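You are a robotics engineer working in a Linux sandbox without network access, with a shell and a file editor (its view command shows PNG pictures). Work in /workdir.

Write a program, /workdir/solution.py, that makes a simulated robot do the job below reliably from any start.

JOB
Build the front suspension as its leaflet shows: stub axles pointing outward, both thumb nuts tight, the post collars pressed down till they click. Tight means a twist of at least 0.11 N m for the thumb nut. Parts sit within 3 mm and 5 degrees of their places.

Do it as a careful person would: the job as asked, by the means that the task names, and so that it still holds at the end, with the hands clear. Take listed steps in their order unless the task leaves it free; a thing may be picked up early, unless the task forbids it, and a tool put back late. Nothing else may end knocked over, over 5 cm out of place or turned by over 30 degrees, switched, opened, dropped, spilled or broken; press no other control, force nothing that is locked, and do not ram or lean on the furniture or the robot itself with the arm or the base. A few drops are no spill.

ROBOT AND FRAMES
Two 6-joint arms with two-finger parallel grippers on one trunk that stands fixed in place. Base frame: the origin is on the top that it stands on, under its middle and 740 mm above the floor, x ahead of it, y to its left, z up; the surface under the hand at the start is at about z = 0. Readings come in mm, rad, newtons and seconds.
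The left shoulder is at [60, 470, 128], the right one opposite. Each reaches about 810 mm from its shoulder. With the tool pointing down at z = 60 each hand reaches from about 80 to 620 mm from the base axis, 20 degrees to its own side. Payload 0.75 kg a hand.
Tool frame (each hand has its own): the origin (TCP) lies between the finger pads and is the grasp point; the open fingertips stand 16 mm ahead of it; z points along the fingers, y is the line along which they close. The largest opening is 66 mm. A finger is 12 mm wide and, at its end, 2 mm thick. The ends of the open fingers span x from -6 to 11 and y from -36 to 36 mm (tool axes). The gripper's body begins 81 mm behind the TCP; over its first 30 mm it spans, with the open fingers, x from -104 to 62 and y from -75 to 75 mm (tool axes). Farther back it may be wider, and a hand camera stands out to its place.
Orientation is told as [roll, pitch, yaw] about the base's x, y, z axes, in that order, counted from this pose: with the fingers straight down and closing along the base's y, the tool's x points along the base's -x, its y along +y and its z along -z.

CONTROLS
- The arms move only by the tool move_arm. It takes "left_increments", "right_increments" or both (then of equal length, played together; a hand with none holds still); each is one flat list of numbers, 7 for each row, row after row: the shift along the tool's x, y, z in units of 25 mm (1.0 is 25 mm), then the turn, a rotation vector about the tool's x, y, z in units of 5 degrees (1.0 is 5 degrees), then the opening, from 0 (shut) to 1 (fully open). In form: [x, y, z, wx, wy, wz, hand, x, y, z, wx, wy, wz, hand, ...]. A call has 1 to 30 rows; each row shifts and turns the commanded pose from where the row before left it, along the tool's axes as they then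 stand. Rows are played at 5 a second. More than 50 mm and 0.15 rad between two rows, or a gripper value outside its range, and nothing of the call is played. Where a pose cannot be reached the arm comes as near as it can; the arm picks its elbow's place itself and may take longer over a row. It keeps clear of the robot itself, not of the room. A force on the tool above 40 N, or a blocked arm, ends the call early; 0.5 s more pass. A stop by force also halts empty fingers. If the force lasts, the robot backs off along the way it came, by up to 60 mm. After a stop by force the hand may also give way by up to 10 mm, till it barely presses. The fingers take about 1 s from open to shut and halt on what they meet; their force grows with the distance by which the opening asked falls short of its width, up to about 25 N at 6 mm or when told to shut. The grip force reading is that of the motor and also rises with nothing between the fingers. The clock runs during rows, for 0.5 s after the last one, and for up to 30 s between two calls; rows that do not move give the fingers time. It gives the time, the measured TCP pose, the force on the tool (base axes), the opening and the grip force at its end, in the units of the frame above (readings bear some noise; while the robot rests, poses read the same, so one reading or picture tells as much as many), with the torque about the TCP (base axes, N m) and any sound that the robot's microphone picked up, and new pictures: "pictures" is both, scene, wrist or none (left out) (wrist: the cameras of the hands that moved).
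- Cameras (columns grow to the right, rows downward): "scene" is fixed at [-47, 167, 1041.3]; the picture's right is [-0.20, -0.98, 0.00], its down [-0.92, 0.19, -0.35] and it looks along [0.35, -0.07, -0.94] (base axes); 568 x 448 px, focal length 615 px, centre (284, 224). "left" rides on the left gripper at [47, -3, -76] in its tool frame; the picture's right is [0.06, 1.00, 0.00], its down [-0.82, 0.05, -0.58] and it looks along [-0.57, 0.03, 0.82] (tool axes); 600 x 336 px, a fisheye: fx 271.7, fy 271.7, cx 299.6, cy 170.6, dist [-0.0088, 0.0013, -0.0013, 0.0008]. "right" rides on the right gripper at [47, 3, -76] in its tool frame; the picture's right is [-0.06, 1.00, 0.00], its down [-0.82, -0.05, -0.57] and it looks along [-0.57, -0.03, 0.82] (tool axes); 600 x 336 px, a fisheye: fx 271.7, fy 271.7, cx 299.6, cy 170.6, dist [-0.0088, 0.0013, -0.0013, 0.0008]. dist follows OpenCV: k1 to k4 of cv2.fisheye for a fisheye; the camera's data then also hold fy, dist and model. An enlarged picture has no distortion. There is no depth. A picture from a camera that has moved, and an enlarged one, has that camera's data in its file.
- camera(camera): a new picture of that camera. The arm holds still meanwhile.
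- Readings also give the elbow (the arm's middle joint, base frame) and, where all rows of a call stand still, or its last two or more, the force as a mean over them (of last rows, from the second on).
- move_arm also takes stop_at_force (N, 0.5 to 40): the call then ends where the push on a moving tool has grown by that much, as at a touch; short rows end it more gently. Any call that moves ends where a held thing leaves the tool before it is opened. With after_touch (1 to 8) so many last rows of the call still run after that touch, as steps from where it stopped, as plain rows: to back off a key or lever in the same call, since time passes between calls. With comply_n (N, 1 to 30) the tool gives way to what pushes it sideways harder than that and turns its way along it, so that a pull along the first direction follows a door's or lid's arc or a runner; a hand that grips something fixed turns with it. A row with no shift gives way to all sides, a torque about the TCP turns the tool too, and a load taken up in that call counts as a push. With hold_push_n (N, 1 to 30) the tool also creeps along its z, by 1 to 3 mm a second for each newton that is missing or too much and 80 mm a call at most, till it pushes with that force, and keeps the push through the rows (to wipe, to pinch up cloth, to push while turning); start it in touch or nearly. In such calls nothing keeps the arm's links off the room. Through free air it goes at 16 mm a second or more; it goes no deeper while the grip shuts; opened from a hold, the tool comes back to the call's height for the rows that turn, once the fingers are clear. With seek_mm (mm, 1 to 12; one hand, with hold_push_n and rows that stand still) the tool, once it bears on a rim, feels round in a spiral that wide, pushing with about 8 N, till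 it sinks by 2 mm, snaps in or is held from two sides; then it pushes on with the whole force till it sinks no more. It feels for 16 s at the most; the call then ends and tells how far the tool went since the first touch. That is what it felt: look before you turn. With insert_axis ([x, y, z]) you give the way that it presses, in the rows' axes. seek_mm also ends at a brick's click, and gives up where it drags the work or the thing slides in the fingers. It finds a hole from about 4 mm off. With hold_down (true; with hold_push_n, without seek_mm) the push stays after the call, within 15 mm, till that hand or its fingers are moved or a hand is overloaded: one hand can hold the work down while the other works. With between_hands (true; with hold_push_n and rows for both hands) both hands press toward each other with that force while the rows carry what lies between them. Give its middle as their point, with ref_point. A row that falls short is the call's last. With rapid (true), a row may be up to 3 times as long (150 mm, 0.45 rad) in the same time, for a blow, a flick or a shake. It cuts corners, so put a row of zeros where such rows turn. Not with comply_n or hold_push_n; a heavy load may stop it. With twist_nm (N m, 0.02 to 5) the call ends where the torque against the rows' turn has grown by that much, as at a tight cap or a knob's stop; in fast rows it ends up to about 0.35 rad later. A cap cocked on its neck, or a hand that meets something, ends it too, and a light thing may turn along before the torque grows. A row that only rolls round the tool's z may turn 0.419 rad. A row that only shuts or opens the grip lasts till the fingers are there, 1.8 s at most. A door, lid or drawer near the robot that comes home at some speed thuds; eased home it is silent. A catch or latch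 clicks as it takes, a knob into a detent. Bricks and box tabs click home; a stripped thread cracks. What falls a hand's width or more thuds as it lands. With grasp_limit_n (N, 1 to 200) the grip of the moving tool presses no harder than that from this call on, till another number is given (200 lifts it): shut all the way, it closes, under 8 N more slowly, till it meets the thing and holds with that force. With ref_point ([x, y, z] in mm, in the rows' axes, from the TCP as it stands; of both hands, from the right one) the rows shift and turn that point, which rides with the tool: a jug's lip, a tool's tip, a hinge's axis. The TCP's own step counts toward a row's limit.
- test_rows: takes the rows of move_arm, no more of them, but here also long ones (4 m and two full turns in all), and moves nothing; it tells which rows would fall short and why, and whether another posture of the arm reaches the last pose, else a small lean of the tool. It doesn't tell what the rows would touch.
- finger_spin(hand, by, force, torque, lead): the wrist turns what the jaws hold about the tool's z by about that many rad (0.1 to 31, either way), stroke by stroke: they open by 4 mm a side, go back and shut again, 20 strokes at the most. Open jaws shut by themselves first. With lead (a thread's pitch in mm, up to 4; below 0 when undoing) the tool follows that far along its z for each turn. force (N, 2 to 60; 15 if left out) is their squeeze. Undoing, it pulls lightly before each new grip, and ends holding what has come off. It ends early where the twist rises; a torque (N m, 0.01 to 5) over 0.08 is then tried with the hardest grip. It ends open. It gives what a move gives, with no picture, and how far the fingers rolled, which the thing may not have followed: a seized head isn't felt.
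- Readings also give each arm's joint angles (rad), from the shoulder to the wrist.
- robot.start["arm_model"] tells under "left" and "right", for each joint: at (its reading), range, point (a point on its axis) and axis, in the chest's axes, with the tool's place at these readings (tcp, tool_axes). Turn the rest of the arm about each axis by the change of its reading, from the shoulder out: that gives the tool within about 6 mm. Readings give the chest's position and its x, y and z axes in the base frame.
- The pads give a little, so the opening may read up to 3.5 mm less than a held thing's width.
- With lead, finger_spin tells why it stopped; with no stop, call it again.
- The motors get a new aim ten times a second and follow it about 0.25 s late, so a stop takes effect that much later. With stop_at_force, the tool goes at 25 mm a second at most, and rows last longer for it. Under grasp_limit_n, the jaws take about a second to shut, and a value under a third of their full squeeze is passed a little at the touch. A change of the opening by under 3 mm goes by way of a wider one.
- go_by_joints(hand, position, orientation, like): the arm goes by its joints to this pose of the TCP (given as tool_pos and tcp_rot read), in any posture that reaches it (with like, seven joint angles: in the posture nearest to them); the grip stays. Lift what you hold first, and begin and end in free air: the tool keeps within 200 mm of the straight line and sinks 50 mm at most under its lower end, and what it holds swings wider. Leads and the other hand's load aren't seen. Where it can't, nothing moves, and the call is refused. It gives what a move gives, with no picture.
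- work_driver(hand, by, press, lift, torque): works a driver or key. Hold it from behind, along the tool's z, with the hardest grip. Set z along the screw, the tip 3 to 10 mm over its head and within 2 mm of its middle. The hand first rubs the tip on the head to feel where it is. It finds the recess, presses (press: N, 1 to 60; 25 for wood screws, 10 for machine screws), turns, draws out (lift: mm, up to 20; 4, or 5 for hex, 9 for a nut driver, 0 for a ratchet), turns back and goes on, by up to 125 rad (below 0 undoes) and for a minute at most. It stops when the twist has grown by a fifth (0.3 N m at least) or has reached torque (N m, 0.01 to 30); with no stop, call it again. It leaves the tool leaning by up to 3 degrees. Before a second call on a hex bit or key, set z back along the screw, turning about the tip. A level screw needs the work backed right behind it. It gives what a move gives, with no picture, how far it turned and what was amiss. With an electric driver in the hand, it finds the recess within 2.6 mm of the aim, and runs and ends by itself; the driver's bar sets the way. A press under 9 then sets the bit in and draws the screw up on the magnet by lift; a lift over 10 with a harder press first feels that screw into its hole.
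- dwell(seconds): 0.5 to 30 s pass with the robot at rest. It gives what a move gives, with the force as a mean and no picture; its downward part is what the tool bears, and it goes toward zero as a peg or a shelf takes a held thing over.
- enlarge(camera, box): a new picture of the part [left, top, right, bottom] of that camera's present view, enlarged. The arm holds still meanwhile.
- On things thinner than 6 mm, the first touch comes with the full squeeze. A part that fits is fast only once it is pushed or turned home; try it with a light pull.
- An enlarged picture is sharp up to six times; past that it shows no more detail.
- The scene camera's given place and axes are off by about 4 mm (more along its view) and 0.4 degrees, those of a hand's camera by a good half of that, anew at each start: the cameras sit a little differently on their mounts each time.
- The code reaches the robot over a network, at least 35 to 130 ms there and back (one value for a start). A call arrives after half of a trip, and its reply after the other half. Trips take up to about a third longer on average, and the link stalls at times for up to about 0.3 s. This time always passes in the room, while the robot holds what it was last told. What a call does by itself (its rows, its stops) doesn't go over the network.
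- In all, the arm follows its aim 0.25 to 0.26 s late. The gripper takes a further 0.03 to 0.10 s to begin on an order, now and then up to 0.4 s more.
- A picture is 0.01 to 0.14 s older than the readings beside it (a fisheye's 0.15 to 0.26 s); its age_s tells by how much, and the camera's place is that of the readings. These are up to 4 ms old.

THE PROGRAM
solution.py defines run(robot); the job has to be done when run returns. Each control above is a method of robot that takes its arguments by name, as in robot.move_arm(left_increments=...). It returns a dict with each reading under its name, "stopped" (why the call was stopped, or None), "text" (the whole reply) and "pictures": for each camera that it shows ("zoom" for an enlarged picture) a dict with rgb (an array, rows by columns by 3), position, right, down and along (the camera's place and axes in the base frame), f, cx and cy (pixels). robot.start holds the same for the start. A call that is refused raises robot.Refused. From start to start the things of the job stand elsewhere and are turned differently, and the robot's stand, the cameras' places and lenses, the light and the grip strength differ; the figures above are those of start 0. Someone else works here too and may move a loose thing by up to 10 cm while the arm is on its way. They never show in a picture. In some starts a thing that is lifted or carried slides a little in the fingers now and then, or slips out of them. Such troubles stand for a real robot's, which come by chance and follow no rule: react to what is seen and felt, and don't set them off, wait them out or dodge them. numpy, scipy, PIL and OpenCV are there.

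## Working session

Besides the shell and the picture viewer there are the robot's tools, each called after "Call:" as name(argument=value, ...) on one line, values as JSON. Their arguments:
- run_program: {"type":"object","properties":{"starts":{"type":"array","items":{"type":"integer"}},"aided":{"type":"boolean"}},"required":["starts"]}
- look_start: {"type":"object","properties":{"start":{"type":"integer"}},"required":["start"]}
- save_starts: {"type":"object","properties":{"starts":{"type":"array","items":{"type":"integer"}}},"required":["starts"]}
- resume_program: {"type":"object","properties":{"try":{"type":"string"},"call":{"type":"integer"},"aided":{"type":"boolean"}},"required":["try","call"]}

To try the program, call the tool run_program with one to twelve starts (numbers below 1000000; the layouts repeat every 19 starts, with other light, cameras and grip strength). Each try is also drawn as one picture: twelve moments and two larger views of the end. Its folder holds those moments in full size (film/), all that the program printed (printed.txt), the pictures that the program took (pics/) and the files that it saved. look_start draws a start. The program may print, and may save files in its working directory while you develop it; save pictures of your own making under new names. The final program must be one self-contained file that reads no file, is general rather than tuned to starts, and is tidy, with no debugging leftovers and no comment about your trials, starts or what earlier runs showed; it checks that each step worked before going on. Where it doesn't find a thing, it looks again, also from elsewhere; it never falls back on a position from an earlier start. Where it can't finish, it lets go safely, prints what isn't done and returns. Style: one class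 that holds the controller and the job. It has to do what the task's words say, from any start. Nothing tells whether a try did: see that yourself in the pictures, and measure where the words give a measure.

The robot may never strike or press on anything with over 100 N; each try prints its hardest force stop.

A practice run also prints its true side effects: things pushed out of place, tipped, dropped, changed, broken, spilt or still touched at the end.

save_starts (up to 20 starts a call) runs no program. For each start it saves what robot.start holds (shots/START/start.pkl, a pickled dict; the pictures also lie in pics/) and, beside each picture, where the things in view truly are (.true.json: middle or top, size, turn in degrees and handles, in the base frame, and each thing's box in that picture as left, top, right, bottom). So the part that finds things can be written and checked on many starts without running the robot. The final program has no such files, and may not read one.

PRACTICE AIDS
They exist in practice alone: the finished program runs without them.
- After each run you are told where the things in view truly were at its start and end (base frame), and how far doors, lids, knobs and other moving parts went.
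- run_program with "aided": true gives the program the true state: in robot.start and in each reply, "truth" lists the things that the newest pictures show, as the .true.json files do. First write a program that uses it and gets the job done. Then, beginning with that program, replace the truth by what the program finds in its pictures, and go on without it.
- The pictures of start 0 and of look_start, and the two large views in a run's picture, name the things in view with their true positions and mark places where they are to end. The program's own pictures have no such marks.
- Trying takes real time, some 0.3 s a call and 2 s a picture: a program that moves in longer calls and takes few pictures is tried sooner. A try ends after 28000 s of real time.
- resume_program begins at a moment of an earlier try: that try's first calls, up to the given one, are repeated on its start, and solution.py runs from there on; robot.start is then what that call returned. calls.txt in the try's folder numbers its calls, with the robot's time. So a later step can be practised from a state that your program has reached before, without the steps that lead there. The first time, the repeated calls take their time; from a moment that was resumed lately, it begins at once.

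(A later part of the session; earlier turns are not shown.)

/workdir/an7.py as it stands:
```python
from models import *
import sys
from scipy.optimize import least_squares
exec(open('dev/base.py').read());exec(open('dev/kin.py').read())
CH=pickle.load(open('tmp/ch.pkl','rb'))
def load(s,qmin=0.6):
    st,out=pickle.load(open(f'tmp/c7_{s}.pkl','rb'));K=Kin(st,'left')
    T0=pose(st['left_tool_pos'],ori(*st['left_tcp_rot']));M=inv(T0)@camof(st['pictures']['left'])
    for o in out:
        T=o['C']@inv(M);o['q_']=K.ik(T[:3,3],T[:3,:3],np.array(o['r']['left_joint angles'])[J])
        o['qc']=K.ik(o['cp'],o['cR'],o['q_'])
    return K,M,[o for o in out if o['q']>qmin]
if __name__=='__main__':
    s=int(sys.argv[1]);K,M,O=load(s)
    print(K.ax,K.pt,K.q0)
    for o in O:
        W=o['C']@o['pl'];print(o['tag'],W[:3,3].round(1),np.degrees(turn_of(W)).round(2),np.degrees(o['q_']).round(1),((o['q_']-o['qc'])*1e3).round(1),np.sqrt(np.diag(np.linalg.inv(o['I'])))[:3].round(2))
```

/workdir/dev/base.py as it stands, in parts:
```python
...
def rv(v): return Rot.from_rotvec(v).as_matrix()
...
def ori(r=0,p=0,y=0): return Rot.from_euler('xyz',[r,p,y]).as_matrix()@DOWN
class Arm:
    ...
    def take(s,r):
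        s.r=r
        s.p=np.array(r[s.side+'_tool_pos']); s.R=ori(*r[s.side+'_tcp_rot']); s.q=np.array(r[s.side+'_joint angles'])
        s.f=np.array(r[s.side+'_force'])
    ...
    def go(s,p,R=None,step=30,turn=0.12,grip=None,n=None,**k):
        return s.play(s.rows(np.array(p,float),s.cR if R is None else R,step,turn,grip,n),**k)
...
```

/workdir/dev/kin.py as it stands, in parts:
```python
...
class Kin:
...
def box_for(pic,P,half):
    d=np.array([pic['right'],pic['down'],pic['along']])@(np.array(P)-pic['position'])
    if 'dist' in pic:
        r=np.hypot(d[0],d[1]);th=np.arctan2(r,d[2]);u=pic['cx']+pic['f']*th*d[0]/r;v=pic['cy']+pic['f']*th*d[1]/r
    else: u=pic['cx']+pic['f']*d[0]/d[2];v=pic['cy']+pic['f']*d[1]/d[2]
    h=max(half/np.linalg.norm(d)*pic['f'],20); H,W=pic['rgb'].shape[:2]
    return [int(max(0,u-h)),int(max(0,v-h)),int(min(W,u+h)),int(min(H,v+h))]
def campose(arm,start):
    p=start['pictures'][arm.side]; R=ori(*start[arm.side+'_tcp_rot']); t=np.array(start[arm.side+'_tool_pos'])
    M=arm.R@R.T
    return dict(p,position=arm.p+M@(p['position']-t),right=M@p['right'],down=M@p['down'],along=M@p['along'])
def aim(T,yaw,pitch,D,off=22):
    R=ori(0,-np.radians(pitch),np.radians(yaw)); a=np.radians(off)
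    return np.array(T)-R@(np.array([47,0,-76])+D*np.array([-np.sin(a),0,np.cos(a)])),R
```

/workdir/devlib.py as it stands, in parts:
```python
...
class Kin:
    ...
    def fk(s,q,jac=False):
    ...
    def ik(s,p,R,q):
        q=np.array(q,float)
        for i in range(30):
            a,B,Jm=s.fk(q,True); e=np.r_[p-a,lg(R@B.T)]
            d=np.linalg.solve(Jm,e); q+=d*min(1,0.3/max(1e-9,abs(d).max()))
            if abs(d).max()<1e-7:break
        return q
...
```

```bash
cd /workdir; cat > an7b.py <<'E'
from an7 import *
s=int(sys.argv[1]);K,M,O=load(s,float(sys.argv[2]))
O=[o for o in O if o['tag'][0]=='j'];W=O[0]['C']@O[0]['pl'];q0=O[0]['q_']
for o in O:
    T=W@inv(o['pl'])@inv(M);qt=K.ik(T[:3,3],T[:3,:3],o['q_'])
    p,R,Jm=K.fk(o['q_'],True);tau=Jm.T@np.r_[np.array(o['r']['left_force']),np.array(o['r']['left_torque'])*1e3]*1e-3
    f=lambda a:' '.join('%6.1f'%x for x in a)
    print(o['tag'],'cmd',f((o['qc']-q0)*1e3),'| read',f((o['q_']-q0)*1e3),'| true',f((qt-q0)*1e3),'| tau',' '.join('%5.2f'%x for x in tau))
E
python an7b.py 2 0.6; python an7b.py 5 0.3
```

```text
j0 cmd    4.7  -29.3    8.8   -1.1   -5.5    1.2 | read    0.0    0.0    0.0    0.0    0.0    0.0 | true    0.0   -0.0   -0.0    0.0    0.0    0.0 | tau -0.18 -0.04 -2.85  0.06 -2.25  0.05
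j0 cmd   12.7  -29.3    8.8   -1.1   -5.5    1.2 | read    9.1   -0.0   -0.6   -0.2    0.7   -0.4 | true    8.4    0.8   -1.3    0.5    0.8   -0.7 | tau -0.50  0.40 -2.23 -0.12 -2.02  0.04
j0 cmd   -3.3  -29.3    8.8   -1.1   -5.5    1.2 | read    0.6   -0.8   -0.2   -0.9    0.7    0.8 | true    4.3   -0.4   -0.1   -0.1    0.3   -0.7 | tau  0.05  0.25 -3.54  0.09 -2.91  0.03
j0 cmd  -11.3  -29.3    8.8   -1.1   -5.5    1.2 | read   -8.1   -1.5    2.4   -1.1    0.1    0.4 | true   -4.2   -2.1    3.1   -1.0   -0.3    0.2 | tau  0.14 -0.39 -3.18  0.16 -2.19  0.01
j0 cmd   -3.3  -29.3    8.8   -1.1   -5.5    1.2 | read   -5.6   -2.8    3.8   -1.0   -0.2    2.5 | true   -6.0   -2.6    3.9   -0.9   -0.5    1.3 | tau -0.28 -0.21 -3.49 -0.07 -2.51 -0.03
j1 cmd   -3.3   10.7    8.8   -1.1   -5.5    1.2 | read   -5.0   -2.2   10.3   -0.9   -6.0    2.9 | true   -4.1   -3.1   10.9   -0.9   -6.1    2.2 | tau -0.42 -1.30 -1.22 -0.17 -0.12  0.03
j1 cmd   -3.3   50.7    8.8   -1.1   -5.5    1.2 | read   -5.0   41.6   10.4   -0.8   -3.8    2.7 | true   -6.8   30.4   12.6    3.1   -3.9   -0.2 | tau -0.20  0.45  2.65 -0.12  1.77 -0.01
j1 cmd   -3.3  -29.3    8.8   -1.1   -5.5    1.2 | read   -3.2    6.6    6.0   -3.0    1.2    4.0 | true   -4.1   13.5   10.8   -0.2   -2.9    1.6 | tau -0.13  2.46  1.41 -0.01 -0.34 -0.01
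j1 cmd   -3.3  -69.3    8.8   -1.1   -5.5    1.2 | read   -3.4  -40.3    6.6   -1.8   -0.6    3.5 | true   -1.1  -28.3    3.4   -1.9    2.1    3.5 | tau  0.43  0.00 -1.93  0.12 -1.37 -0.04
j1 cmd   -3.3  -29.3    8.8   -1.1   -5.5    1.2 | read   -2.5  -37.5    5.6   -1.9    0.4    4.5 | true    0.2  -38.5    4.5   -3.4    1.3    5.1 | tau -0.16  0.11  1.66 -0.05  1.31  0.01
j2 cmd   -3.3  -29.3   30.8   -1.1   -5.5    1.2 | read   -2.9  -33.4   12.5   -1.5    1.2    3.6 | true   -0.9  -32.2    6.1   -1.7    2.4    3.9 | tau  0.50 -1.71 -1.34  0.22 -0.14 -0.00
j2 cmd   -3.3  -29.3   52.8   -1.1   -5.5    1.2 | read   -3.1  -32.7   31.9   -1.5    1.8    3.9 | true   -0.4  -33.5   30.0   -1.4    0.8    4.4 | tau -0.12 -1.29 -1.13 -0.07 -0.41  0.01
j2 cmd   -3.3  -29.3    8.8   -1.1   -5.5    1.2 | read   -2.7  -31.6    8.8   -1.5    1.1    4.4 | true   -0.1  -32.5   22.4   -2.2    0.8    4.9 | tau -0.37  0.65  3.42 -0.11  2.40 -0.05
j2 cmd   -3.3  -29.3  -13.2   -1.1   -5.5    1.2 | read   -2.8  -29.6  -18.4   -2.0    1.9    4.2 | true   -0.8  -28.9  -14.8   -2.9    2.7    3.4 | tau -0.06  1.08  3.96  0.03  2.54  0.00
j2 cmd   -3.3  -29.3    8.8   -1.1   -5.5    1.2 | read   -2.9  -29.8   -1.8   -1.7   -1.7    3.8 | true   -1.1  -28.4  -10.4   -2.2    2.2    3.0 | tau -0.40 -1.41 -1.81 -0.17 -0.51 -0.00
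j3 cmd   -3.3  -29.3    8.8   12.9   -5.5    1.2 | read   -2.6  -29.8   -0.1    6.2   -1.2    4.3 | true   -0.0  -29.8   -0.5    1.4   -1.7    4.8 | tau  0.13  0.51  2.14 -0.03  1.26 -0.00
j3 cmd   -3.3  -29.3    8.8   26.9   -5.5    1.2 | read   -3.1  -29.9    0.3   21.5    1.2    3.3 | true   -0.0  -29.6   -0.7   17.7   -0.1    4.8 | tau  0.08  0.56  2.36 -0.06  1.43 -0.03
j3 cmd   -3.3  -29.3    8.8   -1.1   -5.5    1.2 | read   -2.9  -29.1   -1.6    4.2    1.4    2.9 | true   -1.4  -27.7   -3.2    8.3    2.7    2.2 | tau  0.25 -0.81 -0.15  0.19  0.50  0.00
j3 cmd   -3.3  -29.3    8.8  -15.1   -5.5    1.2 | read   -2.7  -29.6    0.4  -13.0   -2.4    3.0 | true   -0.6  -28.8   -1.3  -10.8   -0.8    3.0 | tau -0.24 -1.21 -1.70 -0.04 -0.52  0.01
j3 cmd   -3.3  -29.3    8.8   -1.1   -5.5    1.2 | read   -2.5  -28.3   -1.0   -7.5   -1.4    3.3 | true   -0.8  -28.4   -1.4  -10.7   -0.4    2.7 | tau -0.03  0.32  2.00 -0.07  1.27  0.00
j4 cmd   -3.3  -29.3    8.8   -1.1    8.5    1.2 | read   -3.6  -29.3    0.7   -0.6    5.2    1.2 | true   -2.1  -27.6   -2.3   -0.8    6.6    0.2 | tau  0.13 -0.90 -0.51  0.01 -0.15  0.03
j4 cmd   -3.3  -29.3    8.8   -1.1   22.5    1.2 | read   -3.7  -29.0    0.4   -0.7   22.1    1.3 | true   -1.8  -28.2   -0.9   -0.0   20.3    1.0 | tau  0.19 -1.23 -1.08  0.09 -0.40  0.06
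j4 cmd   -3.3  -29.3    8.8   -1.1   -5.5    1.2 | read   -3.6  -28.9    0.6   -0.6    8.5    1.2 | true   -2.5  -27.3   -1.7    0.5   14.2    0.0 | tau  0.13  0.28  1.45  0.11  1.23  0.04
j4 cmd   -3.3  -29.3    8.8   -1.1  -19.5    1.2 | read   -3.8  -28.0   -0.9   -0.7   -7.3    0.7 | true   -1.7  -28.2   -0.6   -2.0   -5.5    1.0 | tau -0.08 -0.55  0.17  0.04  0.62  0.03
j4 cmd   -3.3  -29.3    8.8   -1.1   -5.5    1.2 | read   -3.7  -27.9   -0.5   -0.8   -6.6    0.7 | true   -1.7  -27.8   -0.7   -1.9   -6.4    0.9 | tau -0.02 -0.46 -0.85  0.02 -0.64 -0.01
j5 cmd   -3.3  -29.3    8.8   -1.1   -5.5   15.2 | read   -3.5  -28.2    0.4   -0.5   -4.1    9.1 | true   -2.6  -26.9   -1.5   -0.5   -4.7    4.8 | tau  0.40 -0.95 -1.07  0.16 -0.57 -0.04
j5 cmd   -3.3  -29.3    8.8   -1.1   -5.5   29.2 | read   -3.6  -28.1    0.9   -0.8    1.7   25.7 | true   -2.6  -26.9   -1.2   -0.2    3.3   22.2 | tau  0.32  0.38  1.62  0.14  0.91 -0.03
j5 cmd   -3.3  -29.3    8.8   -1.1   -5.5    1.2 | read   -3.5  -27.9    1.0   -0.7    1.6    3.1 | true   -2.4  -26.6   -1.5   -0.2    3.8    2.4 | tau -0.05 -0.81 -1.06  0.04 -0.23  0.05
j5 cmd   -3.3  -29.3    8.8   -1.1   -5.5  -12.8 | read   -3.8  -27.8    1.3   -0.4    1.6  -11.0 | true   -1.1  -27.8    0.6   -2.1    1.9   -6.6 | tau  0.28 -0.48 -0.24  0.16  0.11  0.02
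j5 cmd   -3.3  -29.3    8.8   -1.1   -5.5    1.2 | read   -3.8  -27.9    0.4   -0.8    2.3   -6.5 | true   -1.1  -27.7    0.6   -2.1    1.8   -6.3 | tau  0.16  0.47  1.87  0.04  1.24 -0.08
j0 cmd    3.9  -28.0    8.6    0.8   -3.3    1.3 | read    0.0    0.0    0.0    0.0    0.0    0.0 | true    0.0    0.0   -0.0    0.0    0.0    0.0 | tau  0.20  0.56 -2.02  0.09 -2.05  0.02
j0 cmd   11.9  -28.0    8.6    0.8   -3.3    1.3 | read    8.9   -0.8    0.6   -0.3   -0.1   -0.3 | true   10.8   11.0  -19.7   -3.1   17.3   -1.2 | tau -0.41 -0.13 -2.87 -0.22 -2.22  0.01
j0 cmd   -4.1  -28.0    8.6    0.8   -3.3    1.3 | read   -2.2   -0.8    1.0   -0.2   -0.3   -2.0 | true  -66.4   18.7  -12.5   95.5   11.7 -104.8 | tau  0.38  0.50 -2.56  0.18 -2.28  0.02
j0 cmd  -12.1  -28.0    8.6    0.8   -3.3    1.3 | read  -11.2   -1.9    1.3   -0.1    0.2   -2.2 | true  -43.2   30.4  -33.8   49.8   26.7  -59.4 | tau  0.08 -0.27 -2.96  0.01 -2.26  0.03
j0 cmd   -4.1  -28.0    8.6    0.8   -3.3    1.3 | read   -7.5   -1.8    1.4    0.1   -0.1   -1.5 | true  -40.3   28.1  -32.5   46.9   26.4  -55.0 | tau -0.23  0.26 -1.29 -0.06 -1.26  0.02
j1 cmd   -4.1   12.0    8.6    0.8   -3.3    1.3 | read   -7.3   -2.7    4.9    0.2   -2.7   -1.3 | true  -35.8   16.4  -16.5   42.6   14.0  -48.6 | tau -0.34 -2.24 -2.22 -0.17 -0.46  0.00
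j1 cmd   -4.1   52.0    8.6    0.8   -3.3    1.3 | read   -7.3   41.2    4.3    0.4    4.5   -1.5 | true  -12.1  115.0 -110.5   11.3   98.5  -24.6 | tau  0.33  2.00  4.61  0.13  2.48 -0.05
j1 cmd   -4.1  -28.0    8.6    0.8   -3.3    1.3 | read   -6.5    1.5    3.3   -0.2    4.5   -0.7 | true -108.3  115.5 -126.8  139.7  106.7 -163.5 | tau  0.27  1.22 -0.74  0.05 -1.12 -0.01
j1 cmd   -4.1  -68.0    8.6    0.8   -3.3    1.3 | read   -6.6  -33.7    1.4   -0.1    4.7   -0.9 | true   -9.5  -11.0  -24.0    5.1   25.7  -10.6 | tau -0.20  1.92  0.65 -0.15 -0.66 -0.00
j1 cmd   -4.1  -28.0    8.6    0.8   -3.3    1.3 | read   -7.2  -34.7    3.2    0.2    0.0   -1.5 | true    2.3    1.0  -52.5  -10.5   46.4    2.8 | tau -0.24 -0.71  0.28 -0.11  0.67  0.01
j2 cmd   -4.1  -28.0   30.6    0.8   -3.3    1.3 | read   -6.7  -34.5   21.4    0.3    0.3   -1.0 | true  -36.0   84.5 -158.7   41.2  137.7  -60.8 | tau -0.01 -1.93 -2.14 -0.03 -0.63 -0.04
j2 cmd   -4.1  -28.0   52.6    0.8   -3.3    1.3 | read   -6.1  -33.8   35.7    0.5   -1.8   -0.9 | true   -1.4  135.9 -220.6   -4.0  204.2  -23.3 | tau -0.31 -2.01 -2.15 -0.11 -0.83 -0.03
j2 cmd   -4.1  -28.0    8.6    0.8   -3.3    1.3 | read   -6.0  -33.9   12.5    0.2    2.7   -0.8 | true  -35.0   10.0  -35.7   40.9   43.6  -51.1 | tau -0.42  1.80  4.30 -0.20  2.39 -0.01
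j2 cmd   -4.1  -28.0  -13.4    0.8   -3.3    1.3 | read   -6.4  -33.8   -4.2    0.0    1.6   -1.3 | true   -5.4   -6.8  -46.7   -0.8   40.2   -6.1 | tau -0.10  1.65  3.73 -0.05  2.24 -0.02
j2 cmd   -4.1  -28.0    8.6    0.8   -3.3    1.3 | read   -5.8  -32.9    1.7    0.3    2.1   -1.0 | true  -66.4  213.1 -373.0   80.0  286.2 -106.5 | tau -0.57 -1.61 -2.64 -0.26 -1.14 -0.02
j3 cmd   -4.1  -28.0    8.6   14.8   -3.3    1.3 | read   -3.6  -32.9    2.7   10.3    1.8   -0.6 | true    6.4   17.7  -76.9   -5.3   68.6    2.8 | tau -0.24 -0.67 -0.81 -0.23 -0.13 -0.02
j3 cmd   -4.1  -28.0    8.6   28.8   -3.3    1.3 | read   -4.0  -33.2    3.5   26.8    1.0   -0.6 | true    5.5   10.1  -64.9    9.8   58.9    2.0 | tau  0.01 -0.44 -0.17 -0.05  0.12  0.01
j3 cmd   -4.1  -28.0    8.6    0.8   -3.3    1.3 | read   -4.1  -33.3    4.0    3.7    1.1   -0.6 | true   10.2   14.2  -71.9  -10.8   65.1    8.3 | tau  0.46 -0.59 -0.18  0.27  0.18 -0.03
j3 cmd   -4.1  -28.0    8.6  -13.2   -3.3    1.3 | read   -4.3  -33.3    4.7  -11.6    1.2   -0.5 | true    6.0    5.0  -55.5  -21.2   51.3    4.3 | tau  0.02 -0.44 -0.15  0.06  0.16 -0.00
j3 cmd   -4.1  -28.0    8.6    0.8   -3.3    1.3 | read   -3.8  -32.7    3.8   -5.1    1.4   -0.2 | true   -2.4   -7.6  -33.9   -7.6   33.2   -5.2 | tau  0.11  0.09  0.19 -0.03  0.15  0.01
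j4 cmd   -4.1  -28.0    8.6    0.8   10.7    1.3 | read   -4.1  -33.0    4.8    1.4    5.7   -0.5 | true    2.5    2.0  -50.2   -5.9   50.2   -0.0 | tau  0.45 -1.27 -2.23  0.23 -1.31  0.04
j4 cmd   -4.1  -28.0    8.6    0.8   24.7    1.3 | read   -4.4  -32.9    4.5    1.6   20.8   -1.1 | true  -24.2   -0.7  -37.5   29.8   53.0  -36.3 | tau  0.49 -0.60 -0.49  0.22 -0.28 -0.00
j4 cmd   -4.1  -28.0    8.6    0.8   -3.3    1.3 | read   -4.2  -32.0    3.2    1.6   11.5   -0.5 | true   -3.9   69.0 -147.1    3.7  133.9  -18.5 | tau -0.15  0.39  1.46 -0.06  1.13  0.01
j4 cmd   -4.1  -28.0    8.6    0.8  -17.3    1.3 | read   -3.9  -32.8    5.4    1.0  -14.3    0.1 | true  -29.8  -29.3    4.9   36.7   -3.7  -39.3 | tau -0.02 -1.01 -1.62 -0.01 -0.58  0.00
j4 cmd   -4.1  -28.0    8.6    0.8   -3.3    1.3 | read   -4.5  -32.3    5.0    1.4    1.6   -1.0 | true   57.8   53.8 -131.8  -79.2  104.8   65.6 | tau -0.13  0.89  2.45 -0.09  1.35 -0.04
j5 cmd   -4.1  -28.0    8.6    0.8   -3.3   15.3 | read   -4.6  -32.2    4.3    1.6    3.9    1.9 | true    1.3    3.9  -51.3   -4.5   50.4    1.4 | tau  0.38  1.30  3.14  0.11  1.66 -0.04
j5 cmd   -4.1  -28.0    8.6    0.8   -3.3   29.3 | read   -4.1  -31.9    4.1    1.5    3.6   19.8 | true   10.5    8.5  -61.7  -16.9   60.0   27.8 | tau -0.07  0.95  2.80 -0.02  1.56 -0.00
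j5 cmd   -4.1  -28.0    8.6    0.8   -3.3    1.3 | read   -4.0  -31.8    2.6    1.3    4.9    5.3 | true   57.4   54.2 -132.9  -77.3  119.1   72.1 | tau -0.56  0.65  2.17 -0.24  1.34  0.03
j5 cmd   -4.1  -28.0    8.6    0.8   -3.3  -12.7 | read   -4.2  -31.8    3.4    1.5    4.1   -8.9 | true   -2.0    9.4  -59.7   -0.0   56.9  -13.9 | tau -0.13  0.50  2.02 -0.07  1.31  0.05
j5 cmd   -4.1  -28.0    8.6    0.8   -3.3    1.3 | read   -4.2  -32.1    3.1    1.4    4.9   -5.1 | true   -3.0    6.9  -55.7    1.5   53.3  -13.9 | tau  0.22  0.56  2.07  0.04  1.30 -0.04
```

```bash
cd /workdir; cat dev/base.py dev/kin.py > solution.py; cat >> solution.py <<'E'
def run(robot):
    t0=time.time()
    S={i:pickle.load(open(f'/workdir/shots/{i}/start.pkl','rb'))['left_tool_pos'] for i in (2,5,7,13)}
    s=min(S,key=lambda i:np.linalg.norm(np.array(S[i])-robot.start['left_tool_pos']))
    C=pickle.load(open('/workdir/tmp/ch.pkl','rb'))[s][:3,3]+[-10,0,30]
    side='left' if s in(2,5) else 'right';sg0=1 if side=='left' else -1
    L=Arm(robot,side);Rr=Arm(robot,'right' if side=='left' else 'left');K=Kin(robot.start,side)
    log=[]
    def snap(a,P,half,tag='',extra=None):
        r0={k:v for k,v in a.r.items() if k!='pictures'}
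        a.take(robot.dwell(seconds=0.8))
        r=robot.enlarge(camera=a.side,box=box_for(campose(a,robot.start),P,half))
        log.append((tag,a.side,a.cp.copy(),a.cR.copy(),{k:v for k,v in a.r.items() if k!='pictures'},r['pictures']['zoom'],r0))
    Rr.go([300,-400*sg0,300],ori())
    rng=np.random.default_rng(1)
    for k in range(18):
        yaw=(-130+k*11)*sg0
        p,R=aim(C+rng.uniform(-15,15,3)*[1,1,0],yaw,0,rng.uniform(175,220),15)
        R=rv(rng.normal(0,0.05,3))@R
        L.go(p,R);snap(L,C,85,'c')
    p,R=aim(C,-20*sg0,0,185,15);L.go(p,R);q=K.ik(L.cp,L.cR,L.q[J]);snap(L,C,85,'j')
    for j,st in ((0,5),(1,20),(2,10),(3,10),(4,10),(5,8)):
        for sg in (2,1,1,-2,-1,-1):
            q[j]+=sg*st*1e-3;L.go(*K.fk(q),n=3);snap(L,C,85,'j%d'%j)
    for p,yaw in (([-150,140,110],-40),([-180,0,110],0),([-20,200,110],-90),([80,170,110],-120),([-130,-60,110],30)):
        L.go(C+np.array(p)*[1,sg0,1],ori(0,0,np.radians(yaw*sg0)));snap(L,C,95,'far')
    pickle.dump((robot.start,log),open('log.pkl','wb'))
    print('wall',time.time()-t0)
E
```

```text
(no output)
```

Call:
run_program(starts=[2,5,7,13])

```text
start 2: the program ran to its end; ended at 169 s after 181 calls; force stops 0; side effects: none; picture: runs/008_start2/film.png
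truly, at the start (base frame, mm): riser block middle [266.0, 117.0, 4.0], turned 97.0 degrees; lower wishbone middle [355.0, 218.0, 23.0], turned 158.0 degrees; left steering block middle [166.0, 111.0, 9.0], turned 115.0 degrees; kingpin spring middle [236.0, 205.0, 6.0], turned 102.0 degrees; upper wishbone middle [316.0, 359.0, 4.0], turned 63.0 degrees; riser block middle [164.0, -37.0, 4.0], turned -20.0 degrees; lower wishbone middle [136.0, -125.0, 23.0], turned 99.0 degrees; right steering block middle [419.0, -73.0, 9.0], turned 110.0 degrees; kingpin spring middle [265.0, 16.0, 6.0], turned -48.0 degrees; upper wishbone middle [343.0, -164.0, 4.0], turned -94.0 degrees; cross brace middle [454.0, -209.0, 4.0], turned 86.0 degrees; foam bumper middle [441.0, 272.0, 11.0], turned -82.0 degrees; bumper plate middle [306.0, -37.0, 4.0], turned 12.0 degrees; thumb nut middle [211.0, 260.0, 6.0], turned -87.0 degrees; post collar middle [222.0, 44.0, 5.0], turned -105.0 degrees; thumb nut middle [182.0, 41.0, 6.0], turned -27.0 degrees
truly, at the end (base frame, mm): riser block middle [266.0, 117.0, 4.0], turned 97.0 degrees; lower wishbone middle [355.0, 218.0, 23.0], turned 158.0 degrees; left steering block middle [166.0, 111.0, 9.0], turned 115.0 degrees; kingpin spring middle [236.0, 205.0, 6.0], turned 102.0 degrees; upper wishbone middle [316.0, 359.0, 4.0], turned 63.0 degrees; riser block middle [164.0, -37.0, 4.0], turned -20.0 degrees; lower wishbone middle [136.0, -125.0, 23.0], turned 99.0 degrees; right steering block middle [419.0, -73.0, 9.0], turned 110.0 degrees; kingpin spring middle [265.0, 16.0, 6.0], turned -48.0 degrees; upper wishbone middle [343.0, -164.0, 4.0], turned -94.0 degrees; cross brace middle [454.0, -209.0, 4.0], turned 86.0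 degrees; foam bumper middle [441.0, 272.0, 11.0], turned -82.0 degrees; bumper plate middle [306.0, -37.0, 4.0], turned 12.0 degrees; thumb nut middle [211.0, 260.0, 6.0], turned -87.0 degrees; post collar middle [222.0, 44.0, 5.0], turned -105.0 degrees; thumb nut middle [182.0, 41.0, 6.0], turned -27.0 degrees
wall 227.56159901618958

start 5: the program ran to its end; ended at 173 s after 181 calls; force stops 0; side effects: none; picture: runs/008_start5/film.png
truly, at the start (base frame, mm): riser block middle [373.0, 160.0, 4.0], turned 20.0 degrees; lower wishbone middle [169.0, 284.0, 23.0], turned -168.0 degrees; left steering block middle [107.0, 128.0, 9.0], turned 49.0 degrees; kingpin spring middle [389.0, -68.0, 6.0], turned 109.0 degrees; upper wishbone middle [354.0, 262.0, 4.0], turned 58.0 degrees; riser block middle [211.0, -251.0, 4.0], turned 171.0 degrees; lower wishbone middle [264.0, 109.0, 23.0], turned -139.0 degrees; right steering block middle [335.0, -175.0, 9.0], turned -171.0 degrees; kingpin spring middle [175.0, 148.0, 6.0], turned 177.0 degrees; upper wishbone middle [326.0, -272.0, 4.0], turned -59.0 degrees; cross brace middle [457.0, -231.0, 4.0], turned 170.0 degrees; foam bumper middle [316.0, 392.0, 11.0], turned -161.0 degrees; bumper plate middle [462.0, -334.0, 4.0], turned -149.0 degrees; thumb nut middle [61.0, 68.0, 6.0], turned -23.0 degrees; post collar middle [177.0, -76.0, 5.0], turned -58.0 degrees; thumb nut middle [233.0, -131.0, 6.0], turned -178.0 degrees
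truly, at the end (base frame, mm): riser block middle [373.0, 160.0, 4.0], turned 20.0 degrees; lower wishbone middle [169.0, 284.0, 23.0], turned -168.0 degrees; left steering block middle [107.0, 128.0, 9.0], turned 49.0 degrees; kingpin spring middle [389.0, -68.0, 6.0], turned 109.0 degrees; upper wishbone middle [354.0, 262.0, 4.0], turned 58.0 degrees; riser block middle [211.0, -251.0, 4.0], turned 171.0 degrees; lower wishbone middle [264.0, 109.0, 23.0], turned -139.0 degrees; right steering block middle [335.0, -175.0, 9.0], turned -171.0 degrees; kingpin spring middle [175.0, 148.0, 6.0], turned 177.0 degrees; upper wishbone middle [326.0, -272.0, 4.0], turned -59.0 degrees; cross brace middle [457.0, -231.0, 4.0], turned 170.0 degrees; foam bumper middle [316.0, 392.0, 11.0], turned -161.0 degrees; bumper plate middle [462.0, -334.0, 4.0], turned -149.0 degrees; thumb nut middle [61.0, 68.0, 6.0], turned -23.0 degrees; post collar middle [177.0, -76.0, 5.0], turned -58.0 degrees; thumb nut middle [233.0, -131.0, 6.0], turned -178.0 degrees
wall 222.95308375358582

start 7: the program ran to its end; ended at 170 s after 181 calls; force stops 0; side effects: none; picture: runs/008_start7/film.png
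truly, at the start (base frame, mm): riser block middle [269.0, 125.0, 4.0], turned 120.0 degrees; lower wishbone middle [455.0, -40.0, 23.0], turned -99.0 degrees; left steering block middle [386.0, -70.0, 9.0], turned -114.0 degrees; kingpin spring middle [307.0, 303.0, 6.0], turned -159.0 degrees; upper wishbone middle [314.0, 204.0, 4.0], turned 122.0 degrees; riser block middle [165.0, -27.0, 4.0], turned -48.0 degrees; lower wishbone middle [171.0, -168.0, 23.0], turned 160.0 degrees; right steering block middle [326.0, -135.0, 9.0], turned -89.0 degrees; kingpin spring middle [300.0, -85.0, 6.0], turned 12.0 degrees; upper wishbone middle [347.0, -244.0, 4.0], turned -89.0 degrees; cross brace middle [441.0, -184.0, 4.0], turned -158.0 degrees; foam bumper middle [418.0, 379.0, 11.0], turned -150.0 degrees; bumper plate middle [394.0, 130.0, 4.0], turned -3.0 degrees; thumb nut middle [203.0, 217.0, 6.0], turned -65.0 degrees; post collar middle [220.0, 90.0, 5.0], turned 143.0 degrees; thumb nut middle [235.0, -100.0, 6.0], turned -89.0 degrees
truly, at the end (base frame, mm): riser block middle [269.0, 125.0, 4.0], turned 120.0 degrees; lower wishbone middle [455.0, -40.0, 23.0], turned -99.0 degrees; left steering block middle [386.0, -70.0, 9.0], turned -114.0 degrees; kingpin spring middle [307.0, 303.0, 6.0], turned -159.0 degrees; upper wishbone middle [314.0, 204.0, 4.0], turned 122.0 degrees; riser block middle [165.0, -27.0, 4.0], turned -48.0 degrees; lower wishbone middle [171.0, -168.0, 23.0], turned 160.0 degrees; right steering block middle [326.0, -135.0, 9.0], turned -89.0 degrees; kingpin spring middle [300.0, -85.0, 6.0], turned 12.0 degrees; upper wishbone middle [347.0, -244.0, 4.0], turned -89.0 degrees; cross brace middle [441.0, -184.0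, 4.0], turned -158.0 degrees; foam bumper middle [418.0, 379.0, 11.0], turned -150.0 degrees; bumper plate middle [394.0, 130.0, 4.0], turned -3.0 degrees; thumb nut middle [203.0, 217.0, 6.0], turned -65.0 degrees; post collar middle [220.0, 90.0, 5.0], turned 143.0 degrees; thumb nut middle [235.0, -100.0, 6.0], turned -89.0 degrees
wall 241.46271681785583

start 13: the program ran to its end; ended at 177 s after 181 calls; force stops 0; side effects: none; picture: runs/008_start13/film.png
truly, at the start (base frame, mm): riser block middle [273.0, 318.0, 4.0], turned 12.0 degrees; lower wishbone middle [326.0, -152.0, 23.0], turned -18.0 degrees; left steering block middle [429.0, 349.0, 9.0], turned -105.0 degrees; kingpin spring middle [519.0, 239.0, 6.0], turned -179.0 degrees; upper wishbone middle [390.0, 206.0, 4.0], turned 73.0 degrees; riser block middle [446.0, -73.0, 4.0], turned 177.0 degrees; lower wishbone middle [233.0, -228.0, 23.0], turned -89.0 degrees; right steering block middle [415.0, -167.0, 9.0], turned -166.0 degrees; kingpin spring middle [371.0, -89.0, 6.0], turned 20.0 degrees; upper wishbone middle [298.0, -260.0, 4.0], turned -93.0 degrees; cross brace middle [222.0, -350.0, 4.0], turned 93.0 degrees; foam bumper middle [87.0, 274.0, 11.0], turned 74.0 degrees; bumper plate middle [413.0, -301.0, 4.0], turned -148.0 degrees; thumb nut middle [291.0, 258.0, 6.0], turned 22.0 degrees; post collar middle [216.0, 96.0, 5.0], turned 29.0 degrees; thumb nut middle [175.0, -20.0, 6.0], turned 95.0 degrees
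truly, at the end (base frame, mm): riser block middle [273.0, 318.0, 4.0], turned 12.0 degrees; lower wishbone middle [326.0, -152.0, 23.0], turned -18.0 degrees; left steering block middle [429.0, 349.0, 9.0], turned -105.0 degrees; kingpin spring middle [519.0, 239.0, 6.0], turned -179.0 degrees; upper wishbone middle [390.0, 206.0, 4.0], turned 73.0 degrees; riser block middle [446.0, -73.0, 4.0], turned 177.0 degrees; lower wishbone middle [233.0, -228.0, 23.0], turned -89.0 degrees; right steering block middle [415.0, -167.0, 9.0], turned -166.0 degrees; kingpin spring middle [371.0, -89.0, 6.0], turned 20.0 degrees; upper wishbone middle [298.0, -260.0, 4.0], turned -93.0 degrees; cross brace middle [222.0, -350.0, 4.0], turned 93.0 degrees; foam bumper middle [87.0, 274.0, 11.0], turned 74.0 degrees; bumper plate middle [413.0, -301.0, 4.0], turned -148.0 degrees; thumb nut middle [291.0, 258.0, 6.0], turned 22.0 degrees; post collar middle [216.0, 96.0, 5.0], turned 29.0 degrees; thumb nut middle [175.0, -20.0, 6.0], turned 95.0 degrees
wall 215.65650963783264
```

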